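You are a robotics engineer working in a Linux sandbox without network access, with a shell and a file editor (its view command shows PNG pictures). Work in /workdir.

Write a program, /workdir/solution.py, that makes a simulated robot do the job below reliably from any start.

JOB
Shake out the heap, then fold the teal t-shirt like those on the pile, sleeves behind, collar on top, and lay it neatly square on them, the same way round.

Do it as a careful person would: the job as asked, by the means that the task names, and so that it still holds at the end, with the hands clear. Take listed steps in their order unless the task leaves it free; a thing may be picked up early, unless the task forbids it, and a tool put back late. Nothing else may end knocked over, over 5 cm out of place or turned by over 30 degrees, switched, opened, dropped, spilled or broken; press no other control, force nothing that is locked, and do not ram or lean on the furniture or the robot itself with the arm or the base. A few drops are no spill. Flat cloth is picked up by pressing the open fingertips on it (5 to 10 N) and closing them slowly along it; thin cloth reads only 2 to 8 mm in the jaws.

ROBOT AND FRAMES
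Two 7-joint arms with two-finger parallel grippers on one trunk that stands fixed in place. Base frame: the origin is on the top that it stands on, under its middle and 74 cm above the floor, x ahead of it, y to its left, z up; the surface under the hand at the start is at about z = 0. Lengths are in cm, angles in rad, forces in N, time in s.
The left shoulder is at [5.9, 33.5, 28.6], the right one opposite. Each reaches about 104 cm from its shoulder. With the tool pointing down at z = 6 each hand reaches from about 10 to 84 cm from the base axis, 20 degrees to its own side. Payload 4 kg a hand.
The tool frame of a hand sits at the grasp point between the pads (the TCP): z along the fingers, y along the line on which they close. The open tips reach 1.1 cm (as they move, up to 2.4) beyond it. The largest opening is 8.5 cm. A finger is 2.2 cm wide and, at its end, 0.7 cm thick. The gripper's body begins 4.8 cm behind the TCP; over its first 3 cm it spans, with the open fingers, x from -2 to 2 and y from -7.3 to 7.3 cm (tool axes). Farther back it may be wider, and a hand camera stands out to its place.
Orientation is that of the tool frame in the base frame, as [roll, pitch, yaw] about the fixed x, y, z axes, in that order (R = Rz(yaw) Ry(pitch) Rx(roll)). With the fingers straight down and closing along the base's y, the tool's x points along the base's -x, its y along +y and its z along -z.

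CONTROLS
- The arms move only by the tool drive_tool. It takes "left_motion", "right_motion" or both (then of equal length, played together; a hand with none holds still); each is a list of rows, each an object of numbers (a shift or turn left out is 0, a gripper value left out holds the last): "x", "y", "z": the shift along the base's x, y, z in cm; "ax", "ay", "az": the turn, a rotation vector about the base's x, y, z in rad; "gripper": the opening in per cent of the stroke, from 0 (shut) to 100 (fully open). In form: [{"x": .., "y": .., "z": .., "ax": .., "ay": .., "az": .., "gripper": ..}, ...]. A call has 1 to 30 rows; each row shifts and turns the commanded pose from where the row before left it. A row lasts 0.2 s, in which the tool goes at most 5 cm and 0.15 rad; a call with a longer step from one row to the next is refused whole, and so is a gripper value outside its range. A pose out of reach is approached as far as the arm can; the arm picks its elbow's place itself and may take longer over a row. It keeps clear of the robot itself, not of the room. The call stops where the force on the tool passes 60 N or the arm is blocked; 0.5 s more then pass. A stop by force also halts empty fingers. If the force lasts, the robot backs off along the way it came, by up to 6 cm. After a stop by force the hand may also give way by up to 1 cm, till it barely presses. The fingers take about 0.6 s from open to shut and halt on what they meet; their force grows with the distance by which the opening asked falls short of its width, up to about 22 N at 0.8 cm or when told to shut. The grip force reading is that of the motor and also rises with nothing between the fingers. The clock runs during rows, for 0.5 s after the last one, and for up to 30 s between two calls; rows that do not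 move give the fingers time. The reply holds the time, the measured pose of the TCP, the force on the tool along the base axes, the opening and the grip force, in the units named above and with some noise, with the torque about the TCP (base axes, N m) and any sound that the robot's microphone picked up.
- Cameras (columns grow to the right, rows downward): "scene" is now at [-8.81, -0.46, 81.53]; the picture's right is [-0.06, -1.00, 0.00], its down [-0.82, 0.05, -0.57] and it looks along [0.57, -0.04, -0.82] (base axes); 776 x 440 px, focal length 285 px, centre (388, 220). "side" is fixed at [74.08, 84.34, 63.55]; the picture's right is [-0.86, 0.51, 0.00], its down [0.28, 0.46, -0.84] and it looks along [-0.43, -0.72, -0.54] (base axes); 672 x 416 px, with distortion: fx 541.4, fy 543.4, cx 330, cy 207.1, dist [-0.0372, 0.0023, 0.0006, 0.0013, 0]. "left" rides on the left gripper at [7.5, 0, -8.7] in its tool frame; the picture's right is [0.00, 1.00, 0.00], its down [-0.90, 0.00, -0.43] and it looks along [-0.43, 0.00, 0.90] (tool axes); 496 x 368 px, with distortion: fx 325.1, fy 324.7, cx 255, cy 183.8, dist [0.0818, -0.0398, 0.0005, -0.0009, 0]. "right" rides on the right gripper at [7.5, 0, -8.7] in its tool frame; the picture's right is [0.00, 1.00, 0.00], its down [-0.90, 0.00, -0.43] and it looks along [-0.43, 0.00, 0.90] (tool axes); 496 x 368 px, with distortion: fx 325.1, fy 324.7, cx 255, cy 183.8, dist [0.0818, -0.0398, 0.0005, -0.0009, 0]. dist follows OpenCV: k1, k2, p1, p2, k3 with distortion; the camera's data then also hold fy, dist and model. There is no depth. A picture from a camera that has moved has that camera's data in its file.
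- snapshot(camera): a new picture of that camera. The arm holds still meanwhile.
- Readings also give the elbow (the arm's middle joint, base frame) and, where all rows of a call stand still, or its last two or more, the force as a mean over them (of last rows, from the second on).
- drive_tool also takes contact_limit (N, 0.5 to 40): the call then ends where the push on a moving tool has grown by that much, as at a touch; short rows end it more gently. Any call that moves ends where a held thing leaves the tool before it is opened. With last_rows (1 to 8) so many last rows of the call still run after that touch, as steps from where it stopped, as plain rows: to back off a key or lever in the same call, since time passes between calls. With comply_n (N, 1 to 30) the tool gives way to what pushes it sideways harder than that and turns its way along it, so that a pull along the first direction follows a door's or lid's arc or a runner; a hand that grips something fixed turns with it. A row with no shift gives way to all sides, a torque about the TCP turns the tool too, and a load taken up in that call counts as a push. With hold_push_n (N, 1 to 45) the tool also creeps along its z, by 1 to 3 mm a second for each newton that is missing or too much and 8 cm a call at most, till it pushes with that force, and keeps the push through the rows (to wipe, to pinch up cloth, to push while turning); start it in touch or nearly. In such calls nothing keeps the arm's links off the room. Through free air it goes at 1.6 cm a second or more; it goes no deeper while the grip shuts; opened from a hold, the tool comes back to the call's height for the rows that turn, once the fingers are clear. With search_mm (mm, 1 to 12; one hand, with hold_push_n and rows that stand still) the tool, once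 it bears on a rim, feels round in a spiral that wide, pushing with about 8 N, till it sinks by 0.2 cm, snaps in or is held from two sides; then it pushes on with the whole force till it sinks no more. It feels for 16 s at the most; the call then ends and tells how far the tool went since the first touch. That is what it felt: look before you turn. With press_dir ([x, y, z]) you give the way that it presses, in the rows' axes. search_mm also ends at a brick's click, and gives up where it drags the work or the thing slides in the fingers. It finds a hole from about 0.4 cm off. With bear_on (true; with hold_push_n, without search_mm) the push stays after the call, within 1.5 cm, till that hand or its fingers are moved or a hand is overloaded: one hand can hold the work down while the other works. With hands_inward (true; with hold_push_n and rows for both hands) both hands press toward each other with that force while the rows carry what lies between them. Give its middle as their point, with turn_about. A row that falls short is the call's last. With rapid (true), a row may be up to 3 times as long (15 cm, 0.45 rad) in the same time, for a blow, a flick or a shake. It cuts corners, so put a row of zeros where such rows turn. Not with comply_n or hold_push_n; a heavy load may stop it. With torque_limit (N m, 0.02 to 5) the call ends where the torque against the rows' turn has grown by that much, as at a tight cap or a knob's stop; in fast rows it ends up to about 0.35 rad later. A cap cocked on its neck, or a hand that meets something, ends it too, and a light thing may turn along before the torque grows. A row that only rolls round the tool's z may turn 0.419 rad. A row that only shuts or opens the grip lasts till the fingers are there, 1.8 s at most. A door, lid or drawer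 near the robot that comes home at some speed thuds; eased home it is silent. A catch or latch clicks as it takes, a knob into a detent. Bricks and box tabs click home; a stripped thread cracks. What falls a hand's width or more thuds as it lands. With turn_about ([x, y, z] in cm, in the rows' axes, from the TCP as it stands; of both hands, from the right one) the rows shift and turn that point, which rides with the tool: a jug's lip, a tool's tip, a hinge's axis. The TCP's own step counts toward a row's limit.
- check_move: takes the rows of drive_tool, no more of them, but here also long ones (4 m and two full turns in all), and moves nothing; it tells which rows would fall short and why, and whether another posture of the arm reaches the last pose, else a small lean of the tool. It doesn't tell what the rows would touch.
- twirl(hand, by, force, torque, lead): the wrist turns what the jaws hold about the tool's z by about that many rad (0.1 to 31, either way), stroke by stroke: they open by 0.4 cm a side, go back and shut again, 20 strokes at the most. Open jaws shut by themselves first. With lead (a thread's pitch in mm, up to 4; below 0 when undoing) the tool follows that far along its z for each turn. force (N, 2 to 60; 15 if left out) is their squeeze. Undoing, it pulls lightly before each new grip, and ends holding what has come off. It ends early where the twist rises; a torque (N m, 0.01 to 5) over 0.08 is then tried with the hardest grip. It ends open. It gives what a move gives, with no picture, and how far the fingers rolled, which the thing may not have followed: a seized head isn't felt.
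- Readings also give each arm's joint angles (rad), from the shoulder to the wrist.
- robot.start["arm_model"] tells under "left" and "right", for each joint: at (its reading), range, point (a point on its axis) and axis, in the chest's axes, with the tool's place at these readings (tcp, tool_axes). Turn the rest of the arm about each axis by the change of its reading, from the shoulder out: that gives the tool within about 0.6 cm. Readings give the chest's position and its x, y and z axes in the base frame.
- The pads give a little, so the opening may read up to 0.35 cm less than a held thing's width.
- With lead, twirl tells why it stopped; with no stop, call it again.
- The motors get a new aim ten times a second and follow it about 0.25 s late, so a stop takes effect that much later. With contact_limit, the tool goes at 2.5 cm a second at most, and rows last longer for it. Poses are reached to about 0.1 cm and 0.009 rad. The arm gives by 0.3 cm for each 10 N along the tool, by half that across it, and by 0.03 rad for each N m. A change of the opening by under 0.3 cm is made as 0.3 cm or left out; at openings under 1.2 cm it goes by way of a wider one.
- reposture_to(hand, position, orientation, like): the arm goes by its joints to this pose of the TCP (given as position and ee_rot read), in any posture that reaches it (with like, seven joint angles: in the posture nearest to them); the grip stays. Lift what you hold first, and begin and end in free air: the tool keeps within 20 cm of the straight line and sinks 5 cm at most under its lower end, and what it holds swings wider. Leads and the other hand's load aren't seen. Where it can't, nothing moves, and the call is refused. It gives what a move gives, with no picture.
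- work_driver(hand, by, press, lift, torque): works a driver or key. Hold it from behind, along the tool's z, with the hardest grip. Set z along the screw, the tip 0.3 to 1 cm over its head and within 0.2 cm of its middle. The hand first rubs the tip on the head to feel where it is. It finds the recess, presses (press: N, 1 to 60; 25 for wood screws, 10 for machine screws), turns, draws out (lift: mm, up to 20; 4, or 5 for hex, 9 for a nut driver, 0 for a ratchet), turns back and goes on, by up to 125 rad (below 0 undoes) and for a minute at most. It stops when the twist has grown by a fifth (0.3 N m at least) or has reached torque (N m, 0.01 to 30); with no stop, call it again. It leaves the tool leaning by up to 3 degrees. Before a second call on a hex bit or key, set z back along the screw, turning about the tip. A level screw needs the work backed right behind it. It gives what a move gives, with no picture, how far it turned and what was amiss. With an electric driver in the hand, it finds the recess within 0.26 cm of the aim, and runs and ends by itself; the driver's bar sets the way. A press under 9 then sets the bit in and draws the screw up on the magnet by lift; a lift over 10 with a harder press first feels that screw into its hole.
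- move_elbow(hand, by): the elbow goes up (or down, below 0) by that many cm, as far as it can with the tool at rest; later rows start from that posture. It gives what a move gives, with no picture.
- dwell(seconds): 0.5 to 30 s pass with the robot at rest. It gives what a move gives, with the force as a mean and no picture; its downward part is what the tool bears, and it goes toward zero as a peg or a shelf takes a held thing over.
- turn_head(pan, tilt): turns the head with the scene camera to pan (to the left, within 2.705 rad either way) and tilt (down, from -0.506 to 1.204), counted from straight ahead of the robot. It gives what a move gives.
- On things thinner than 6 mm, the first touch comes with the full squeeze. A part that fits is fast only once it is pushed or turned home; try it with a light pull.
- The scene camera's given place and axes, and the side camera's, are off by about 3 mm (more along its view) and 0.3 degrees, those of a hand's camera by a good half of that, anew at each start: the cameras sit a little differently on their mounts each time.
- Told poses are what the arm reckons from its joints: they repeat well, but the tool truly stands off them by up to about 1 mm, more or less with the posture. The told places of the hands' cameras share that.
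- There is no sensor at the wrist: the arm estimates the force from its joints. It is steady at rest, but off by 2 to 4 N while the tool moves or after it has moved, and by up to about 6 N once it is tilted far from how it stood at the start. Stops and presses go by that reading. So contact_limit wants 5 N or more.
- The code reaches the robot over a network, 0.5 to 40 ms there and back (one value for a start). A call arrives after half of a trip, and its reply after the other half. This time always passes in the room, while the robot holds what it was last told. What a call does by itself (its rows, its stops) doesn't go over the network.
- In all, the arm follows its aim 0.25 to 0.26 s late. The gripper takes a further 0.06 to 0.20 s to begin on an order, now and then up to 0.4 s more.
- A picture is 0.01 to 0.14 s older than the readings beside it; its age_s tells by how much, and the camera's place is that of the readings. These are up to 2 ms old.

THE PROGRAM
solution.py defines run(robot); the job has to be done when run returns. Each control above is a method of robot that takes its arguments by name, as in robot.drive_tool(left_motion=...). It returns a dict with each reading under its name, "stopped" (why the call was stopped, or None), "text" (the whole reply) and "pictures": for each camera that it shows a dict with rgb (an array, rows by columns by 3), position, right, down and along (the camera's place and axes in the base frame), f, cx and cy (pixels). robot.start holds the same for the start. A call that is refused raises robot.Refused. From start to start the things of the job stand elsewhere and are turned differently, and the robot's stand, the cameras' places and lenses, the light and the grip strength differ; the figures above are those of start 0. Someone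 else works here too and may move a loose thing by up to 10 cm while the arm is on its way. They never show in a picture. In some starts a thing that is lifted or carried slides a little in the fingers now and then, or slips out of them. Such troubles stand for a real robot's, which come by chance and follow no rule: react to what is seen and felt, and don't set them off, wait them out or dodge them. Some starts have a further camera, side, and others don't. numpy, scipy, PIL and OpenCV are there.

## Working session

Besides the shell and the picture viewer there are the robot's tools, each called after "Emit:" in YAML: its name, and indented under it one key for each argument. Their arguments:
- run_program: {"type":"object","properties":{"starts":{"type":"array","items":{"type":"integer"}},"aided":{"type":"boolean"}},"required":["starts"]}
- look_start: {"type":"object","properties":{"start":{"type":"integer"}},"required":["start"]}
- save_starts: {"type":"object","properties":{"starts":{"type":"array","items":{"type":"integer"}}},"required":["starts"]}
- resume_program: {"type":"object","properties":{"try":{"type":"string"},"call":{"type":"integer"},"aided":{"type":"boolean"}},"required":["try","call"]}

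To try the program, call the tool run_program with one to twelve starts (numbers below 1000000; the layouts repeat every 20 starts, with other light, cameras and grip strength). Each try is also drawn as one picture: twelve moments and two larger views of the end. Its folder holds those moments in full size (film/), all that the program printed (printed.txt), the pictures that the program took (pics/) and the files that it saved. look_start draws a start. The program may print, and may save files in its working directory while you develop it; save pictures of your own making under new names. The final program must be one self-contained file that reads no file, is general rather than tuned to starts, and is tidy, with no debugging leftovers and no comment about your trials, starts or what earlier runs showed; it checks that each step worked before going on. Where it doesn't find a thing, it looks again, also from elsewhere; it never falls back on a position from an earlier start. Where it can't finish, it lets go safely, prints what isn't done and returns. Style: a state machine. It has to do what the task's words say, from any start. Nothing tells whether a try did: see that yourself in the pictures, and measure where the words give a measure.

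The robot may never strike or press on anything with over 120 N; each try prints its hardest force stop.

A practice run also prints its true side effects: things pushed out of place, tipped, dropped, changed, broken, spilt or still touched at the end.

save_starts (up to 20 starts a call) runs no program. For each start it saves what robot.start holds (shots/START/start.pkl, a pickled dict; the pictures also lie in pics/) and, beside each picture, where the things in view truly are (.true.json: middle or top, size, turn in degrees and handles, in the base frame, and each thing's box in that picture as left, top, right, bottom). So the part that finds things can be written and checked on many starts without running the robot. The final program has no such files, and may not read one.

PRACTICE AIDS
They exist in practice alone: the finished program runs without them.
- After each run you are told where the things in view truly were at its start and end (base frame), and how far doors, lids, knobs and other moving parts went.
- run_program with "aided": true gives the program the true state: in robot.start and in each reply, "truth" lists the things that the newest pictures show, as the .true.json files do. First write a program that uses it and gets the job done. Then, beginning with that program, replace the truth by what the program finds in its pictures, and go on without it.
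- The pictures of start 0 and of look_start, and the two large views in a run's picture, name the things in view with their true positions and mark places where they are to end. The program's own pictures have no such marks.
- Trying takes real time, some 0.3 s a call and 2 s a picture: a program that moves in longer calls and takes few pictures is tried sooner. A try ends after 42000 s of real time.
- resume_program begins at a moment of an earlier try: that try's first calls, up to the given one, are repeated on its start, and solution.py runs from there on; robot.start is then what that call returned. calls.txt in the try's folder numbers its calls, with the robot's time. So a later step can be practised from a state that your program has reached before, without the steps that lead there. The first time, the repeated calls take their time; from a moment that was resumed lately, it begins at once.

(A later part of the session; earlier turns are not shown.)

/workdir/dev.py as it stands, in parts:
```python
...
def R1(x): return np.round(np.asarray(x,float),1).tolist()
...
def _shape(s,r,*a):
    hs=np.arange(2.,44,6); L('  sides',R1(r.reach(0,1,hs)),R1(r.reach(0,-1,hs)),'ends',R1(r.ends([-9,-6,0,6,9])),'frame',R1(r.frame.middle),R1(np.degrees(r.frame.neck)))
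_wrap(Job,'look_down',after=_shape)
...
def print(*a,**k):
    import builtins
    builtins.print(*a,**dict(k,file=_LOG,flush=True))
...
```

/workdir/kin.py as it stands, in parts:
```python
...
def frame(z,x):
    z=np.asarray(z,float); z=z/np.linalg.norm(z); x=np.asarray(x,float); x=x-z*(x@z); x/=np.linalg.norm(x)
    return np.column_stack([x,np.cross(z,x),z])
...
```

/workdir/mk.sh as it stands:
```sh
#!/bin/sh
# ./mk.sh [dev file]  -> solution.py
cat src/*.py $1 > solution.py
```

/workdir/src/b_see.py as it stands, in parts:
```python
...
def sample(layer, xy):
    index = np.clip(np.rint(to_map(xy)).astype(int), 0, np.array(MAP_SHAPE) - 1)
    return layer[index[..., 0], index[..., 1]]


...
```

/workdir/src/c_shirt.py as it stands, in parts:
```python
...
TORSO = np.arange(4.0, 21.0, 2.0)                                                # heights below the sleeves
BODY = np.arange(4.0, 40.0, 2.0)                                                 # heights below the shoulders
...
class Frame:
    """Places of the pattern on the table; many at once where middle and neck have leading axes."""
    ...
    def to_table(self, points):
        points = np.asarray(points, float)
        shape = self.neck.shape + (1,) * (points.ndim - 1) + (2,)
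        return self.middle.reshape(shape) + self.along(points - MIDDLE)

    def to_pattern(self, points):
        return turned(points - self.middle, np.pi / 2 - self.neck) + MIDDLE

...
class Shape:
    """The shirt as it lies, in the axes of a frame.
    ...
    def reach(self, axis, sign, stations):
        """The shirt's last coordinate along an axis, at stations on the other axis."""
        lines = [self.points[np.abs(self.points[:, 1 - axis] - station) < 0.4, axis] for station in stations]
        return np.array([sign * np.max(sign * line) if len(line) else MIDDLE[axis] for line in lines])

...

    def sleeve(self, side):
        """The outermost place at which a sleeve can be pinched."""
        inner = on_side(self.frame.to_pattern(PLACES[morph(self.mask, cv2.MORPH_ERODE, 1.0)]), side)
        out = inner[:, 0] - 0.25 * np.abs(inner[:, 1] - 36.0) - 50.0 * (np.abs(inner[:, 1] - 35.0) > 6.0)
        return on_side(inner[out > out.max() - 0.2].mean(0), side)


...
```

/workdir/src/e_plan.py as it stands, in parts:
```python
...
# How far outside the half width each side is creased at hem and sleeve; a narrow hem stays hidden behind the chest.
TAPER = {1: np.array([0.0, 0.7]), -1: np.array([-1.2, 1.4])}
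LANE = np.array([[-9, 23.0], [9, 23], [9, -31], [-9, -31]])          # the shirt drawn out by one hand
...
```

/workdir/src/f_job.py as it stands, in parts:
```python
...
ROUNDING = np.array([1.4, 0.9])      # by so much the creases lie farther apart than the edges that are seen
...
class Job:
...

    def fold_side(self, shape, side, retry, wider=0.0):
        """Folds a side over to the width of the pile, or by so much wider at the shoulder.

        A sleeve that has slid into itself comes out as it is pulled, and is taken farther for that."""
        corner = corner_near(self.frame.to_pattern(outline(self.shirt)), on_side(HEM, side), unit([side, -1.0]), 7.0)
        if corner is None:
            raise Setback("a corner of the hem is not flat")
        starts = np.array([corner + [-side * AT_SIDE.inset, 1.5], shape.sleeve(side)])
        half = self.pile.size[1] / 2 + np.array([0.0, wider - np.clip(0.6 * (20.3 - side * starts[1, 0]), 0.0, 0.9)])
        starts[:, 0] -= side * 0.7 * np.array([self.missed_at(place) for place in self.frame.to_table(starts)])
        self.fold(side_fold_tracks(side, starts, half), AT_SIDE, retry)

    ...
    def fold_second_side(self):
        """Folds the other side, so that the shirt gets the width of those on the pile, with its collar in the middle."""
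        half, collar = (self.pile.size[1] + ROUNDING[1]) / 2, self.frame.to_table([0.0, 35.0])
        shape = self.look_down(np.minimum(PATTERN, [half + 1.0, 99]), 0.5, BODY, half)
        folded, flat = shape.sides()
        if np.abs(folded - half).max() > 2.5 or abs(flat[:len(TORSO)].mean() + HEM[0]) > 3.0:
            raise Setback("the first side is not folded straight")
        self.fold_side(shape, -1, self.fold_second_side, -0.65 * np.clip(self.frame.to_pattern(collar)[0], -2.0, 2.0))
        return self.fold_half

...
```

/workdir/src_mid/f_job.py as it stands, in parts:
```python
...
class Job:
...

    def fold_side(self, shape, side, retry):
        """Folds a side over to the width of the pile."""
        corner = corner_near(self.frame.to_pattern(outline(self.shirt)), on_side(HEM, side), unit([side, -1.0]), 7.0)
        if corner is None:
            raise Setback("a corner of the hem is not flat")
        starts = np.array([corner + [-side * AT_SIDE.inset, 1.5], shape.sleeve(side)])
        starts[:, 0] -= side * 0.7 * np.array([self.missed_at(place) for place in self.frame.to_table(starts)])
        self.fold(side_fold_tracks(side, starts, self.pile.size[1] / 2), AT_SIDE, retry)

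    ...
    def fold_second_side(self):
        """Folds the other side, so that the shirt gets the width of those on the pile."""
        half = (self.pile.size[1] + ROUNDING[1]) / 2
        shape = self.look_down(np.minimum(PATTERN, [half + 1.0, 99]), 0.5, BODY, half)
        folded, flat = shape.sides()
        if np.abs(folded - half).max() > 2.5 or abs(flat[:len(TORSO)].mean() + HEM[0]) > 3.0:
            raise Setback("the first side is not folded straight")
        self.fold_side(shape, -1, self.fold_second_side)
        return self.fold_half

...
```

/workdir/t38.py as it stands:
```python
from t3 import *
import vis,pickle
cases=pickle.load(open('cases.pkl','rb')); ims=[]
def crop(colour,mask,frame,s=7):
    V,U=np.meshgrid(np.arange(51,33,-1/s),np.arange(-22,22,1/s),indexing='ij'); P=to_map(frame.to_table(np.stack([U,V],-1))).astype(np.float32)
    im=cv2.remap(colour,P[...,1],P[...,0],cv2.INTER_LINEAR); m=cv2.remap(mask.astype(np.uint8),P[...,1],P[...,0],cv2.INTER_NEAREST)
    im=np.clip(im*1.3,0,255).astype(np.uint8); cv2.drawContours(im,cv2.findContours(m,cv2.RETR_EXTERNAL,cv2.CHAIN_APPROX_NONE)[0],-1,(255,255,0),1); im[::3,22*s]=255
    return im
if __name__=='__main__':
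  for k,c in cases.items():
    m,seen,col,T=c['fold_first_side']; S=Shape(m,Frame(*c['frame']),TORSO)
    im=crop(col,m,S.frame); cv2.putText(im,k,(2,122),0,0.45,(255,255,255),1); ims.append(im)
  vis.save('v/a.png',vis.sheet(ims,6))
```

View /workdir/v/a.png

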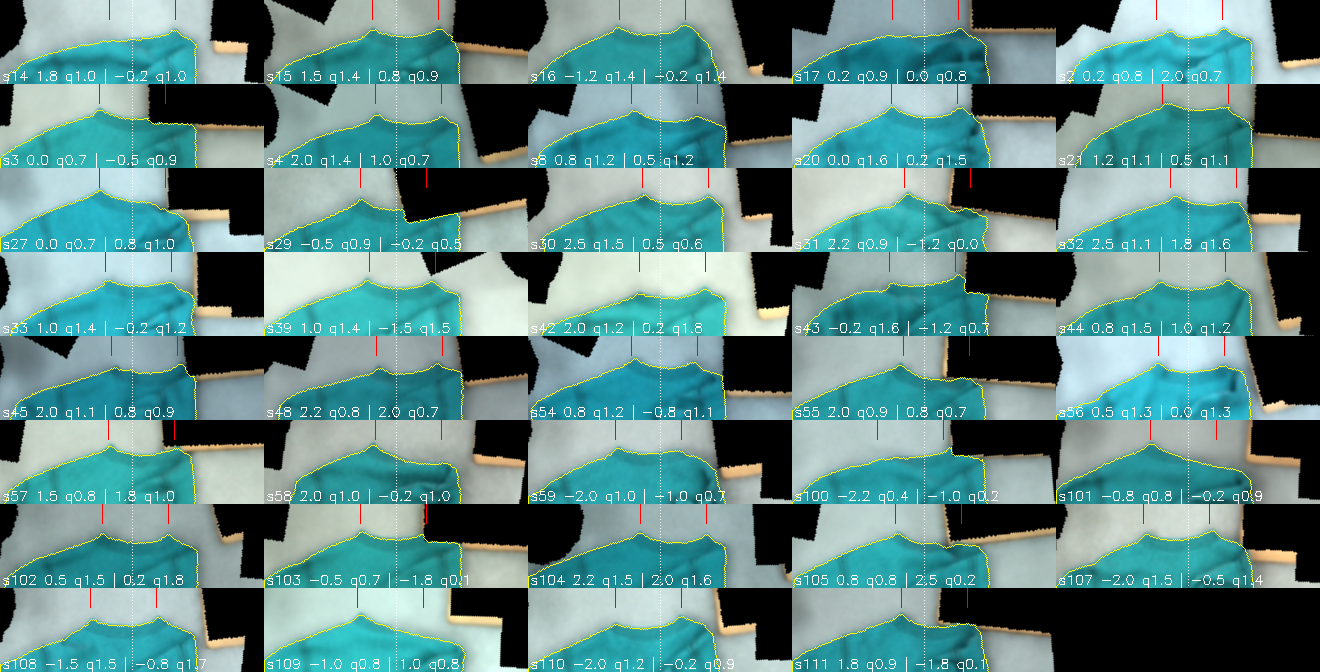

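```bash
cd /workdir && python3 - <<'E'
def sub(f,a,b,n=1):
    s=open(f).read(); assert s.count(a)==n,(f,a,s.count(a)); open(f,'w').write(s.replace(a,b))
sub('src/c_shirt.py','''    def sleeve(self, side):''','''    def collar(self, seen):
        """How far off the middle line the collar lies, by its two points in the outline; zero where they are hidden."""
        across = np.linspace(-9.5, 9.5, 77)
        top = self.reach(1, 1, across)
        top[~sample(seen, self.frame.to_table(np.c_[across, top + 0.8]))] = np.nan
        points = np.minimum(np.nan_to_num(top[6:-6] - (top[:-12] + top[12:]) / 2), 1.0)
        pairs = points[:-44] + points[44:]
        return across[28 + pairs.argmax()] if pairs.max() > 0.65 else 0.0

    def sleeve(self, side):''')
F='src/f_job.py'
sub(F,'''    def fold_side(self, shape, side, retry, wider=0.0):
        """Folds a side over to the width of the pile, or by so much wider at the shoulder.
''','''    def fold_side(self, shape, side, retry):
        """Folds a side over to the width of the pile, so that the collar stays in the middle.
''')
sub(F,'''        half = self.pile.size[1] / 2 + np.array([0.0, wider - np.clip(0.6 * (20.3 - side * starts[1, 0]), 0.0, 0.9)])
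''','''        for_collar = np.clip(0.6 * side * shape.collar(self.view.seen), -1.0, 0.7)
        for_sleeve = np.clip(0.6 * (side * starts[1, 0] - 20.3), -0.9, 0.0)
        half = self.pile.size[1] / 2 + np.array([0.0, max(for_collar + for_sleeve, -1.4)])
''')
sub(F,'''        """Folds the other side, so that the shirt gets the width of those on the pile, with its collar in the middle."""
        half, collar = (self.pile.size[1] + ROUNDING[1]) / 2, self.frame.to_table([0.0, 35.0])
''','''        """Folds the other side, so that the shirt gets the width of those on the pile."""
        half = (self.pile.size[1] + ROUNDING[1]) / 2
''')
sub(F,'''self.fold_second_side, -0.65 * np.clip(self.frame.to_pattern(collar)[0], -2.0, 2.0))''','''self.fold_second_side)''')
sub('src/e_plan.py','np.array([-1.2, 1.4])','np.array([-1.2, 1.3])')
sub('dev.py',"'frame',R1(r.frame.middle)","'collar',R1(r.collar(s.view.seen)),'slv',R1([r.sleeve(1)[0],r.sleeve(-1)[0]]),'frame',R1(r.frame.middle)")
E
cat > t50.py <<'E'
from t38 import *
for k,c in list(cases.items())[-11:]:
    S1=Shape(c['fold_first_side'][0],Frame(*c['frame']),TORSO); m,seen,col,T=c['fold_second_side']; S=Shape(m,S1.frame,BODY,10.65)
    print(k,S1.collar(c['fold_first_side'][1]),S.collar(seen),end=' | ')
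    for t,h in(('fold_half',BODY),):
        Q=Shape(c[t][0],S.frame,h); print(Q.collar(c[t][1]),Q.sleeve(1))
E
python3 t50.py; sed -n 1,60p src/b_see.py | grep -n -A12 "def sample"
```

```text
023s100 0.0 0.0 | 0.0 [ 9.5156281  35.76417127]
023s101 -0.25 -0.75 | -0.75 [ 9.75941238 36.23837028]
023s102 0.25 0.5 | 0.5 [ 9.96740582 36.35853714]
023s103 0.0 -0.5 | 0.5 [ 9.95849345 36.17494394]
023s104 2.0 2.25 | 2.25 [ 9.79762692 35.95634267]
023s105 0.0 0.75 | 1.25 [ 9.86693479 36.25077853]
023s107 -0.5 -2.0 | -0.5 [10.13746058 36.08129886]
023s108 -0.75 -1.5 | -0.5 [10.39806903 36.11228861]
023s109 1.0 -1.0 | 0.75 [10.29745388 36.29097871]
023s110 -0.25 -2.0 | -2.5 [ 8.95138213 35.43886342]
023s111 0.0 1.75 | 1.75 [ 9.43717126 36.17217966]
16:def sample(layer, xy):
17-    index = np.clip(np.rint(to_map(xy)).astype(int), 0, np.array(MAP_SHAPE) - 1)
18-    return layer[index[..., 0], index[..., 1]]
19-
20-
21-def filled(polygon):
22-    mask = np.zeros(MAP_SHAPE, np.uint8)
23-    cv2.fillPoly(mask, [np.rint(to_map(polygon)[:, ::-1] * 16).astype(np.int32)], 1, shift=4)
24-    return mask > 0
25-
26-
27-def disc(radius):
28-    size = 2 * int(round(radius / CELL)) + 1
```

```bash
cd /workdir && cat > t50.py <<'E'
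from t38 import *
out=[]
for k,c in list(cases.items()):
    S1=Shape(c['fold_first_side'][0],Frame(*c['frame']),TORSO); m,seen,col,T=c['fold_second_side']; S=Shape(m,S1.frame,BODY,10.65)
    Q=Shape(c['fold_half'][0],S.frame,BODY); out.append(f"{k[3:]}:{S.collar(seen):.1f}/{Q.collar(c['fold_half'][1]):.1f}")
print(' '.join(out))
E
python3 t50.py; ./mk.sh dev.py; (FACE=1 FLAT='[39,1,135]' timeout 300 python3 mock.py 2 5 > m1.err 2>&1 & timeout 400 python3 mock.py 13 3 > m2.err 2>&1; wait); for d in runs/mock_2_5 runs/mock_13_3; do grep -E "END|GIVE|Trace|Error|sides" $d/log.txt | cut -c1-330 | head -50; echo; done; wc -l m1.err m2.err
```

```text
s14:1.8/1.5 s15:1.5/1.2 s16:-1.2/-2.5 s17:0.2/-0.2 s2:0.2/-0.2 s3:0.0/-0.2 s4:2.0/1.8 s8:0.8/-0.2 s20:0.0/-0.5 s21:1.2/1.5 s27:0.0/-0.8 s29:-0.5/-1.0 s30:2.5/2.5 s31:2.2/1.2 s32:2.5/2.5 s33:1.0/0.5 s39:1.0/-0.5 s42:2.0/1.0 s43:-0.2/0.2 s44:0.8/0.8 s45:2.0/1.5 s48:2.2/2.0 s54:0.8/0.0 s55:2.0/1.0 s56:0.5/-0.2 s57:1.5/0.0 s58:2.0/1.5 s59:-2.0/2.5 s100:0.0/0.0 s101:-0.8/-0.8 s102:0.5/0.5 s103:-0.5/0.5 s104:2.2/2.2 s105:0.8/1.2 s107:-2.0/-0.5 s108:-1.5/-0.5 s109:-1.0/0.8 s110:-2.0/-2.5 s111:1.8/1.8
  sides [17.0, 17.0, 17.0, 17.0, 21.7, 27.0, 21.2] [-17.0, -17.0, -17.0, -17.0, -21.4, -27.0, -21.2] ends [[-0.1, -0.1, -0.1, -0.1, -0.1], [44.6, 45.2, 43.9, 45.4, 44.5]] collar 1.2 slv [25.9, -25.9] frame [38.9, 1.1] 135.0
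  sides [11.7, 11.4, 11.5, 11.3, 11.4, 11.4, 11.5] [-16.5, -16.7, -16.7, -16.8, -21.6, -27.2, -21.2] ends [[-0.2, -0.1, -0.1, -0.0, -0.3], [44.4, 45.1, 43.8, 45.1, 44.4]] collar 0.0 slv [10.5, -25.8] frame [39.0, 1.1] 134.4
  sides [10.7, 10.9, 11.1, 11.0, 10.8, 11.2, 11.4] [-10.4, -11.0, -10.8, -11.0, -11.3, -11.2, -11.2] ends [[-0.2, -0.0, -0.1, 0.1, -0.1], [44.2, 44.9, 43.4, 44.8, 43.9]] collar 0.0 slv [10.3, -10.1] frame [39.0, 1.2] 135.3
  sides [0.0, 0.0, 0.0, 12.3, 11.3, 11.2, 11.4] [0.0, 0.0, 0.0, -8.9, -11.3, -11.3, -11.4] ends [[20.1, 19.4, 19.2, 19.0, 18.4], [43.8, 44.3, 43.2, 44.3, 43.4]] collar 0.0 slv [10.4, -10.2] frame [39.1, 1.2] 135.3
GIVEUP the shirt is not on the table
END survey inspect fold_first_side fold_second_side fold_half stack check_stack inspect

  sides [16.7, 17.0, 17.1, 17.1, 21.4, 22.1, 18.3] [-17.0, -17.0, -17.1, -17.1, -21.2, -26.4, -21.8] ends [[0.1, 0.1, 0.1, 0.2, 0.5], [44.7, 45.4, 43.8, 44.8, 44.1]] collar 0.0 slv [21.9, -25.8] frame [32.2, -3.7] 132.9
  sides [10.1, 11.5, 11.9, 11.6, 11.4, 11.1, 11.1] [-15.2, -15.7, -16.1, -16.5, -22.3, -27.3, -20.6] ends [[-0.4, -0.3, 0.1, 0.4, 0.5], [44.4, 44.8, 43.7, 45.5, 44.5]] collar 0.8 slv [10.2, -26.0] frame [32.2, -3.7] 130.1
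  sides [9.4, 10.8, 11.4, 11.0, 10.6, 10.7, 10.5] [-10.5, -10.6, -10.8, -10.7, -11.0, -10.8, -10.9] ends [[-0.5, -0.2, 0.1, 0.4, 1.2], [44.3, 44.3, 43.8, 45.1, 44.1]] collar -1.5 slv [9.8, -9.7] frame [32.4, -3.5] 130.4
  sides [0.0, 0.0, 0.0, 11.7, 11.4, 11.1, 10.9] [0.0, 0.0, 0.0, -11.9, -11.3, -11.1, -10.9] ends [[18.7, 18.8, 18.9, 18.9, 18.6], [44.1, 44.1, 43.6, 44.9, 43.9]] collar 0.0 slv [10.0, -10.0] frame [32.6, -3.4] 130.4
GIVEUP too many attempts
END survey inspect shake inspect stretch inspect shake inspect stretch inspect shake inspect stretch inspect spread inspect smooth inspect spread inspect smooth inspect spread inspect smooth inspect spread inspect fold_first_side fold_second_side fold_half stack check_stack let_go check_stack let_go take_back inspect shake inspe

0 m1.err
0 m2.err
0 total
```

```bash
cd /workdir && ./mk.sh dev.py && rm -rf src_mid src_b && cp -r src src_024 && grep -n "^REAL\|^FILM" solution.py
```

```text
1800:FILM=True
1802:REAL=12500
```

Emit:
run_program:
  starts: [124,125,126,127,128,129,130,131,133,146,166,186]
  aided: true

```text
start 124: the program ran to its end; ended at 233 s after 148 calls; force stops 0; side effects: none; picture: runs/024_start124/film.png
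truly, at the start (base frame, cm): teal t-shirt middle [37.6, 4.1, 3.7], its own corners (two of the hem, then the upper outer ends) [[43.3, 0.2, 0.2], [38.0, 1.2, 0.2], [29.2, 11.2, 0.1], [43.1, 7.6, 0.5]], the middle of its top edge [35.5, 7.1, 5.7], 16% lying open; folded teal t-shirt middle [31.2, 39.4, 3.9], turned -123.0 degrees; folded teal t-shirt middle [32.1, 38.9, 1.8], turned -124.0 degrees; shirt board middle [30.7, 39.3, 0.4], turned -124.0 degrees
truly, at the end (base frame, cm): teal t-shirt middle [30.8, 39.8, 6.2], its own corners (two of the hem, then the upper outer ends) [[42.8, 40.8, 5.7], [35.2, 28.6, 5.9], [31.3, 38.9, 5.9], [36.8, 36.9, 5.8]], the middle of its top edge [40.8, 31.9, 4.8], 30% lying open; folded teal t-shirt middle [31.2, 39.4, 3.9], turned -123.0 degrees; folded teal t-shirt middle [32.1, 38.9, 1.8], turned -124.0 degrees; shirt board middle [30.7, 39.3, 0.4], turned -124.0 degrees

start 125: the program ran to its end; ended at 247 s after 150 calls; force stops 0; side effects: none; picture: runs/024_start125/film.png
truly, at the start (base frame, cm): teal t-shirt middle [37.6, 4.1, 3.7], its own corners (two of the hem, then the upper outer ends) [[43.3, 0.2, 0.2], [38.0, 1.2, 0.2], [29.2, 11.2, 0.1], [43.1, 7.6, 0.5]], the middle of its top edge [35.5, 7.0, 5.7], 16% lying open; folded teal t-shirt middle [27.7, 41.2, 3.9], turned -131.0 degrees; folded teal t-shirt middle [28.4, 40.4, 1.8], turned -132.0 degrees; shirt board middle [27.2, 41.2, 0.4], turned -132.0 degrees
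truly, at the end (base frame, cm): teal t-shirt middle [26.4, 42.0, 6.1], its own corners (two of the hem, then the upper outer ends) [[35.7, 39.8, 6.9], [28.4, 31.6, 5.7], [32.5, 39.3, 5.6], [34.3, 39.3, 6.5]], the middle of its top edge [36.2, 32.7, 5.0], 30% lying open; folded teal t-shirt middle [27.7, 41.2, 3.9], turned -131.0 degrees; folded teal t-shirt middle [28.4, 40.4, 1.8], turned -132.0 degrees; shirt board middle [27.2, 41.2, 0.4], turned -132.0 degrees

start 126: the program ran to its end; ended at 389 s after 246 calls; force stops 0; side effects: none; picture: runs/024_start126/film.png
truly, at the start (base frame, cm): teal t-shirt middle [17.1, -15.0, 3.5], its own corners (two of the hem, then the upper outer ends) [[22.4, -21.0, 0.2], [15.8, -16.9, 0.1], [22.8, -6.8, 0.1], [16.2, -24.4, 0.4]], the middle of its top edge [14.3, -4.8, 0.2], 17% lying open; folded teal t-shirt middle [51.5, -11.0, 3.9], turned 154.0 degrees; folded teal t-shirt middle [51.0, -11.9, 1.8], turned 152.0 degrees; shirt board middle [51.3, -10.5, 0.4], turned 153.0 degrees
truly, at the end (base frame, cm): teal t-shirt middle [50.6, -11.7, 6.2], its own corners (two of the hem, then the upper outer ends) [[53.6, -24.9, 5.5], [43.2, -18.2, 6.6], [49.2, -15.7, 5.4], [44.9, -15.8, 7.0]], the middle of its top edge [45.6, -22.3, 4.1], 29% lying open; folded teal t-shirt middle [51.5, -11.0, 3.9], turned 154.0 degrees; folded teal t-shirt middle [51.0, -11.8, 1.8], turned 152.0 degrees

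start 127: the program ran to its end; ended at 509 s after 317 calls; force stops 0; side effects: none; picture: runs/024_start127/film.png
truly, at the start (base frame, cm): teal t-shirt middle [34.5, 4.4, 3.7], its own corners (two of the hem, then the upper outer ends) [[28.8, 8.3, 0.2], [34.1, 7.3, 0.2], [43.0, -2.7, 0.1], [29.0, 0.9, 0.5]], the middle of its top edge [36.6, 1.5, 5.7], 17% lying open; folded teal t-shirt middle [30.2, 38.3, 3.9], turned -138.0 degrees; folded teal t-shirt middle [30.2, 37.3, 1.8], turned -139.0 degrees; shirt board middle [29.7, 38.3, 0.4], turned -138.0 degrees
truly, at the end (base frame, cm): teal t-shirt middle [30.0, 39.2, 6.2], its own corners (two of the hem, then the upper outer ends) [[41.9, 35.6, 5.5], [34.2, 29.5, 5.8], [32.6, 34.5, 6.9], [38.9, 39.8, 6.3]], the middle of its top edge [37.8, 29.1, 5.0], 29% lying open; folded teal t-shirt middle [30.2, 38.3, 3.9], turned -138.0 degrees; folded teal t-shirt middle [30.1, 37.4, 1.8], turned -139.0 degrees; shirt board middle [29.7, 38.3, 0.4], turned -138.0 degrees

start 128: the program ran to its end; ended at 317 s after 191 calls; force stops 0; side effects: none; picture: runs/024_start128/film.png
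truly, at the start (base frame, cm): teal t-shirt middle [36.2, 2.9, 3.5], its own corners (two of the hem, then the upper outer ends) [[42.2, 8.3, 0.2], [38.1, 1.6, 0.1], [28.0, 8.7, 0.1], [45.6, 2.1, 0.4]], the middle of its top edge [26.0, 0.2, 0.2], 17% lying open; folded teal t-shirt middle [27.7, 41.4, 3.9], turned -126.0 degrees; folded teal t-shirt middle [28.7, 40.9, 1.8], turned -127.0 degrees; shirt board middle [27.2, 41.3, 0.4], turned -126.0 degrees
truly, at the end (base frame, cm): teal t-shirt middle [27.9, 41.2, 6.1], its own corners (two of the hem, then the upper outer ends) [[38.8, 41.2, 5.4], [30.9, 32.5, 5.8], [33.5, 38.3, 5.8], [33.4, 36.8, 6.3]], the middle of its top edge [37.5, 32.6, 2.9], 31% lying open; folded teal t-shirt middle [27.7, 41.4, 3.9], turned -126.0 degrees; folded teal t-shirt middle [28.7, 40.9, 1.8], turned -127.0 degrees; shirt board middle [27.2, 41.3, 0.4], turned -126.0 degrees

start 129: the program ran to its end; ended at 307 s after 191 calls; force stops 0; side effects: none; picture: runs/024_start129/film.png
truly, at the start (base frame, cm): teal t-shirt middle [36.2, 2.9, 3.5], its own corners (two of the hem, then the upper outer ends) [[42.2, 8.3, 0.2], [38.1, 1.6, 0.1], [28.0, 8.7, 0.1], [45.6, 2.1, 0.4]], the middle of its top edge [26.0, 0.2, 0.2], 17% lying open; folded teal t-shirt middle [27.9, 43.5, 3.9], turned -136.0 degrees; folded teal t-shirt middle [27.9, 42.7, 1.8], turned -137.0 degrees; shirt board middle [27.4, 43.5, 0.4], turned -136.0 degrees
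truly, at the end (base frame, cm): teal t-shirt middle [27.8, 43.5, 6.2], its own corners (two of the hem, then the upper outer ends) [[37.4, 37.4, 6.0], [27.6, 31.0, 5.4], [31.3, 41.3, 5.4], [31.2, 45.4, 6.3]], the middle of its top edge [37.4, 34.8, 4.7], 30% lying open; folded teal t-shirt middle [27.9, 43.5, 3.9], turned -136.0 degrees; folded teal t-shirt middle [27.9, 42.7, 1.8], turned -137.0 degrees; shirt board middle [27.4, 43.5, 0.4], turned -136.0 degrees

start 130: the program ran to its end; ended at 246 s after 151 calls; force stops 0; side effects: none; picture: runs/024_start130/film.png
truly, at the start (base frame, cm): teal t-shirt middle [37.6, 4.1, 3.7], its own corners (two of the hem, then the upper outer ends) [[43.3, 0.2, 0.2], [38.0, 1.2, 0.2], [29.2, 11.2, 0.1], [43.1, 7.6, 0.5]], the middle of its top edge [35.5, 7.0, 5.7], 16% lying open; folded teal t-shirt middle [30.4, 40.3, 3.9], turned -131.0 degrees; folded teal t-shirt middle [31.1, 39.5, 1.8], turned -132.0 degrees; shirt board middle [29.9, 40.2, 0.4], turned -131.0 degrees
truly, at the end (base frame, cm): teal t-shirt middle [29.2, 40.9, 6.1], its own corners (two of the hem, then the upper outer ends) [[41.2, 39.5, 6.5], [29.6, 29.1, 5.4], [33.3, 39.9, 6.6], [40.4, 46.0, 6.3]], the middle of its top edge [39.4, 32.7, 5.1], 30% lying open; folded teal t-shirt middle [30.4, 40.3, 3.9], turned -131.0 degrees; folded teal t-shirt middle [31.1, 39.5, 1.8], turned -132.0 degrees; shirt board middle [29.9, 40.2, 0.4], turned -131.0 degrees

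start 131: the program ran to its end; ended at 232 s after 150 calls; force stops 0; side effects: none; picture: runs/024_start131/film.png
truly, at the start (base frame, cm): teal t-shirt middle [37.6, 4.1, 3.7], its own corners (two of the hem, then the upper outer ends) [[43.3, 0.2, 0.2], [38.0, 1.2, 0.2], [29.2, 11.2, 0.1], [43.1, 7.6, 0.5]], the middle of its top edge [35.5, 7.0, 5.7], 16% lying open; folded teal t-shirt middle [29.3, 40.3, 3.9], turned -143.0 degrees; folded teal t-shirt middle [28.9, 39.1, 1.8], turned -145.0 degrees; shirt board middle [28.8, 40.4, 0.4], turned -144.0 degrees
truly, at the end (base frame, cm): teal t-shirt middle [28.5, 40.8, 6.2], its own corners (two of the hem, then the upper outer ends) [[39.2, 37.7, 5.5], [29.4, 30.1, 5.5], [31.7, 38.7, 5.7], [36.3, 38.3, 6.3]], the middle of its top edge [35.5, 29.6, 4.9], 31% lying open; folded teal t-shirt middle [29.3, 40.3, 3.9], turned -143.0 degrees; folded teal t-shirt middle [28.9, 39.1, 1.8], turned -145.0 degrees; shirt board middle [28.8, 40.4, 0.4], turned -144.0 degrees

start 133: the program ran to its end; ended at 316 s after 212 calls; force stops 0; side effects: none; picture: runs/024_start133/film.png
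truly, at the start (base frame, cm): teal t-shirt middle [37.6, 4.1, 3.7], its own corners (two of the hem, then the upper outer ends) [[43.3, 0.2, 0.2], [38.0, 1.2, 0.2], [29.2, 11.2, 0.1], [43.1, 7.6, 0.5]], the middle of its top edge [35.5, 7.0, 5.7], 16% lying open; folded teal t-shirt middle [35.4, 36.3, 3.9], turned -144.0 degrees; folded teal t-shirt middle [34.9, 35.0, 1.8], turned -146.0 degrees; shirt board middle [34.9, 36.4, 0.4], turned -145.0 degrees
truly, at the end (base frame, cm): teal t-shirt middle [35.1, 36.6, 6.2], its own corners (two of the hem, then the upper outer ends) [[46.6, 31.6, 5.5], [37.5, 26.0, 5.7], [34.2, 30.6, 6.0], [40.1, 34.5, 5.7]], the middle of its top edge [42.8, 26.8, 4.8], 28% lying open; folded teal t-shirt middle [35.3, 36.5, 3.9], turned -145.0 degrees; folded teal t-shirt middle [34.7, 35.2, 1.8], turned -146.0 degrees; shirt board middle [34.8, 36.6, 0.4], turned -145.0 degrees

start 146: the program ran to its end; ended at 356 s after 229 calls; force stops 0; side effects: none; picture: runs/024_start146/film.png
truly, at the start (base frame, cm): teal t-shirt middle [17.1, -15.0, 3.5], its own corners (two of the hem, then the upper outer ends) [[22.4, -21.0, 0.2], [15.8, -16.9, 0.1], [22.8, -6.8, 0.1], [16.2, -24.4, 0.4]], the middle of its top edge [14.3, -4.8, 0.2], 17% lying open; folded teal t-shirt middle [51.5, -11.0, 3.9], turned 154.0 degrees; folded teal t-shirt middle [51.0, -11.8, 1.8], turned 152.0 degrees; shirt board middle [51.3, -10.5, 0.4], turned 153.0 degrees
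truly, at the end (base frame, cm): teal t-shirt middle [28.1, 0.7, 0.8], its own corners (two of the hem, then the upper outer ends) [[30.3, -28.8, 0.2], [1.9, -11.1, 0.2], [12.8, 24.0, 1.4], [40.8, -2.1, 3.5]], the middle of its top edge [34.1, 8.2, 0.6], 76% lying open; folded teal t-shirt middle [51.5, -11.0, 3.9], turned 154.0 degrees; folded teal t-shirt middle [51.0, -11.8, 1.8], turned 152.0 degrees

start 166: the program ran to its end; ended at 342 s after 209 calls; force stops 0; side effects: none; picture: runs/024_start166/film.png
truly, at the start (base frame, cm): teal t-shirt middle [17.1, -15.0, 3.5], its own corners (two of the hem, then the upper outer ends) [[22.4, -21.0, 0.2], [15.8, -16.9, 0.1], [22.8, -6.8, 0.1], [16.2, -24.4, 0.4]], the middle of its top edge [14.3, -4.8, 0.2], 17% lying open; folded teal t-shirt middle [51.5, -11.0, 3.9], turned 154.0 degrees; folded teal t-shirt middle [51.0, -11.9, 1.8], turned 152.0 degrees; shirt board middle [51.3, -10.5, 0.4], turned 153.0 degrees
truly, at the end (base frame, cm): teal t-shirt middle [51.0, -11.4, 6.4], its own corners (two of the hem, then the upper outer ends) [[55.9, -22.4, 5.3], [40.6, -12.6, 6.1], [42.6, -17.1, 5.1], [53.1, -19.0, 6.4]], the middle of its top edge [47.1, -23.8, 4.1], 29% lying open; folded teal t-shirt middle [50.5, -11.5, 3.9], turned 161.0 degrees; folded teal t-shirt middle [51.0, -11.8, 1.8], turned 152.0 degrees

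start 186: the program ran to its end; ended at 322 s after 207 calls; force stops 0; side effects: none; picture: runs/024_start186/film.png
truly, at the start (base frame, cm): teal t-shirt middle [17.1, -15.0, 3.5], its own corners (two of the hem, then the upper outer ends) [[22.4, -21.0, 0.2], [15.8, -16.9, 0.1], [22.8, -6.8, 0.1], [16.2, -24.4, 0.4]], the middle of its top edge [14.3, -4.8, 0.2], 17% lying open; folded teal t-shirt middle [51.5, -11.0, 3.9], turned 154.0 degrees; folded teal t-shirt middle [51.0, -11.8, 1.8], turned 152.0 degrees; shirt board middle [51.3, -10.5, 0.4], turned 153.0 degrees
truly, at the end (base frame, cm): teal t-shirt middle [52.1, -11.0, 6.2], its own corners (two of the hem, then the upper outer ends) [[52.6, -23.7, 5.4], [45.4, -17.0, 5.9], [51.0, -17.2, 5.4], [48.7, -12.7, 7.5]], the middle of its top edge [46.5, -22.7, 4.6], 29% lying open; folded teal t-shirt middle [52.1, -11.5, 3.9], turned 154.0 degrees; folded teal t-shirt middle [51.0, -11.8, 1.8], turned 152.0 degrees
```

```bash
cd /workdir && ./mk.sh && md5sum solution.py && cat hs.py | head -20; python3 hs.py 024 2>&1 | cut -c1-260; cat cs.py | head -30
```

```text
12d0d012ade9beef1ea6b093d4cf4ac8  solution.py
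import sys,glob,re
for d in sorted(glob.glob(f'runs/{sys.argv[1]}_start*'),key=lambda d:int(d.split('start')[1])):
    out=[]; clk=0
    for l in open(d+'/log.txt'):
        m=re.search(r' clk (\S+)',l)
        if m: clk=float(m[1])
        if l.startswith('STATE'):
            n=l.split()[1]
            if n not in('inspect','survey','let_go'): out.append({'loosen':'N','smooth':'H','spread':'S','shake':'sh','stretch':'str','fold_first_side':f'F1@{clk:.0f}','fold_second_side':'F2','fold_half':'F3','check_stack':f'CHECK@{clk:.0f}'}.get(n,n))
        elif re.match(r'[a-z_]+: ',l): out.append('!('+l.split(': ',1)[1].strip().replace('the ','').replace(' hand holds no cloth',' empty')[:40]+')')
        elif l.startswith(('Cloth','GIVEUP','Traceback','On the way')): out.append('['+l.strip()[:22]+']')
    print('s'+d.split('start')[1]+':',' '.join(out))
s124: sh str H F1@123 F2 F3 stack CHECK@224
s125: sh str H F1@132 F2 F3 stack CHECK@231
s126: sh sh str sh str S N F1@265 F2 F3 stack CHECK@382
s127: sh sh sh sh str S sh str H S H F1@398 F2 F3 stack CHECK@501
s128: sh sh str S H F1@194 F2 F3 stack !(stopped in row 1 (left hand): arm was bl) CHECK@299
s129: sh sh str S N F1@188 F2 F3 stack CHECK@292
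s130: sh str H F1@130 F2 F3 stack CHECK@230
s131: sh str H F1@123 F2 F3 stack CHECK@218
s133: sh str N S H F1@188 F2 F3 !(stopped in row 14 (right hand): held thi) F3 stack CHECK@309
s146: sh sh str sh str S H S N [GIVEUP real time]
s166: sh sh str N H F1@212 F2 F3 stack CHECK@334
s186: sh sh str N S F1@190 F2 F3 stack CHECK@316
import sys,glob,pickle,re
from vis import *
# cs.py batch starts scale ncols [pile]: first check_stack picture (and the bare pile) in pile axes, with true corners
rows=[]; sc=float(sys.argv[3])
ds=sorted(glob.glob(f'runs/{sys.argv[1]}_start*'),key=lambda d:int(d.split('start')[1]))
for d in ds:
    i=d.split('start')[1]
    if sys.argv[2]!='all' and i not in sys.argv[2].split(','): continue
    st=None; pile=None; pics=[]; k=0
    for l in open(d+'/log.txt'):
        if l.startswith('STATE'): st=l.split()[1]; k=0
        m=re.match(r'  pile \[(\S+), (\S+)\] collar (\S+) \[(\S+), (\S+)\] top (\S+)',l)
        if m and pile is None: pile=[float(x) for x in m.groups()]
        m=re.match(r'  (\d+) snap (left|right)',l)
        if m and (st=='check_stack' or st=='survey' and len(sys.argv)>5):
            k+=1
            if k==1: pics.append((st,m[1],m[2]))
    if not any(p[0]=='check_stack' for p in pics): continue
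    for st,n,h in pics:
        a=pickle.load(open(f'{d}/snap_{int(n):03d}_{h}.pkl','rb')); c=a['pictures'][h]; T=a['T']
        mid=np.array(pile[:2]); ang=np.radians(pile[2]); z=6.6 if st=='check_stack' else 4.4; R=17
        S=int(56*sc); V,U=np.meshgrid(np.linspace(R,-R,S),np.linspace(R,-R,S),indexing='ij'); e=np.array([np.cos(ang),np.sin(ang)]); f=np.array([-e[1],e[0]])
        P=mid+V[...,None]*e+U[...,None]*f; u,v=project(c,np.concatenate([P,np.full((S,S,1),z)],-1))
        im=cv2.remap(c['rgb'],u.astype(np.float32),v.astype(np.float32),cv2.INTER_CUBIC); im=np.clip(im*(140/max(np.median(im[S//4:3*S//4,S//4:3*S//4,1]),70)),0,255).astype(np.uint8)
        px=lambda p:(int((R-(np.array(p[:2])-mid)@f)/2/R*S),int((R-(np.array(p[:2])-mid)@e)/2/R*S))
        if st=='check_stack' and T:
            for j,p in enumerate(T['own_corners']+[T['neck']]): cv2.circle(im,px(p),3,[(255,0,0),(255,0,0),(255,0,255),(255,0,255),(255,255,0)][j],-1)
            for p in T.get('corners',[]): cv2.drawMarker(im,px(p),(0,0,0),cv2.MARKER_CROSS,10,2)
        for t in a.get('truth',[]):
            if t['name'].startswith('folded') and t['centre'][2]>3:
```

```bash
cd /workdir && python3 cs.py 024 all 6.8 4 2>&1 | tail -3; for i in 124 125 126 127 128 129 130 131 133 166 186; do echo -n "s$i "; grep -h -E "matches" runs/024_start$i/log.txt | cut -c1-260; done
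```

```text
11
s124   matches True edges [[0.6, 0.4], [0.8, 0.6], [0.9, 0.4], [0.4, 0.6]] emblem [2.7, -0.8] T {'centre': [30.8, 39.8, 6.2], 'corners': [[46.7, 41.6, 5.1], [27.6, 54.2, 7.7], [16.2, 38.0, 7.0], [33.8, 24.1, 5.3]], 'top_z': 8.4}
s125   matches True edges [[2.8, 0.4], [1.4, 1.0], [1.1, -0.5], [-0.2, 2.0]] emblem [2.6, -0.8] T {'centre': [26.4, 42.0, 6.1], 'corners': [[42.1, 39.7, 5.2], [25.2, 56.8, 6.6], [11.4, 41.4, 7.1], [27.4, 25.9, 4.5]], 'top_z': 8.3}
s126   matches True edges [[1.4, 1.3], [-0.5, 0.9], [-0.9, 0.7], [1.8, 0.3]] emblem [3.6, -0.7] T {'centre': [50.6, -11.7, 6.2], 'corners': [[55.8, -26.1, 5.3], [64.4, -6.5, 7.7], [47.3, 2.5, 7.3], [36.6, -14.5, 6.4]], 'top_z': 8.1}
s127   matches True edges [[0.2, 1.6], [1.2, 0.5], [0.3, 0.7], [1.2, -0.4]] emblem [1.5, -1.7] T {'centre': [30.0, 39.2, 6.2], 'corners': [[30.3, 53.3, 7.2], [15.1, 40.7, 7.7], [29.5, 23.4, 5.0], [45.3, 38.8, 6.5]], 'top_z': 8.5}
s128   matches True edges [[0.6, 0.5], [-0.2, 1.5], [2.1, 0.6], [1.3, 1.4]] emblem [4.8, -1.2] T {'centre': [27.9, 41.2, 6.1], 'corners': [[44.0, 44.0, 3.5], [25.9, 55.8, 8.1], [13.1, 39.6, 7.3], [30.5, 25.2, 2.8]], 'top_z': 8.5}
s129   matches True edges [[1.3, 1.2], [-0.2, 1.7], [0.2, 0.3], [0.9, 0.7]] emblem [2.4, 0.1] T {'centre': [27.8, 43.5, 6.2], 'corners': [[43.6, 43.6, 4.6], [28.2, 57.9, 6.3], [13.3, 45.2, 6.7], [27.3, 27.5, 5.2]], 'top_z': 8.3}
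s130   matches True edges [[1.7, 1.4], [0.7, 1.0], [0.3, 1.9], [2.1, 1.5]] emblem [2.2, -1.6] T {'centre': [29.2, 40.9, 6.1], 'corners': [[45.0, 39.6, 7.2], [28.7, 55.7, 6.9], [13.8, 40.1, 7.5], [30.9, 25.3, 4.5]], 'top_z': 8.4}
s131   matches True edges [[1.5, 1.1], [1.1, 0.5], [1.0, 0.1], [0.6, 1.5]] emblem [3.2, -1.9] T {'centre': [28.5, 40.8, 6.2], 'corners': [[30.3, 55.1, 6.6], [13.8, 43.5, 6.7], [25.7, 24.9, 5.0], [43.9, 37.4, 6.0]], 'top_z': 8.3}
s133   matches True edges [[1.1, 0.5], [1.1, 0.2], [0.4, 0.2], [0.4, 0.5]] emblem [2.2, -0.7] T {'centre': [35.1, 36.6, 6.2], 'corners': [[36.1, 50.8, 7.6], [20.8, 38.8, 6.6], [33.6, 20.4, 5.8], [50.2, 33.8, 6.5]], 'top_z': 8.8}
s166   matches True edges [[0.4, -0.2], [1.1, -0.5], [1.0, 0.4], [1.7, -1.1]] emblem [3.9, 0.5] T {'centre': [51.0, -11.4, 6.4], 'corners': [[55.0, -26.5, 5.8], [63.4, -4.1, 6.8], [46.8, 2.8, 6.8], [37.6, -20.0, 4.5]], 'top_z': 8.6}
s186   matches True edges [[1.4, 0.3], [1.6, -0.2], [0.7, 0.1], [0.8, 0.0]] emblem [2.5, -0.7] T {'centre': [52.1, -11.0, 6.2], 'corners': [[55.5, -26.4, 6.1], [65.7, -6.2, 7.8], [48.6, 3.4, 7.0], [37.0, -16.3, 4.5]], 'top_z': 8.2}
```

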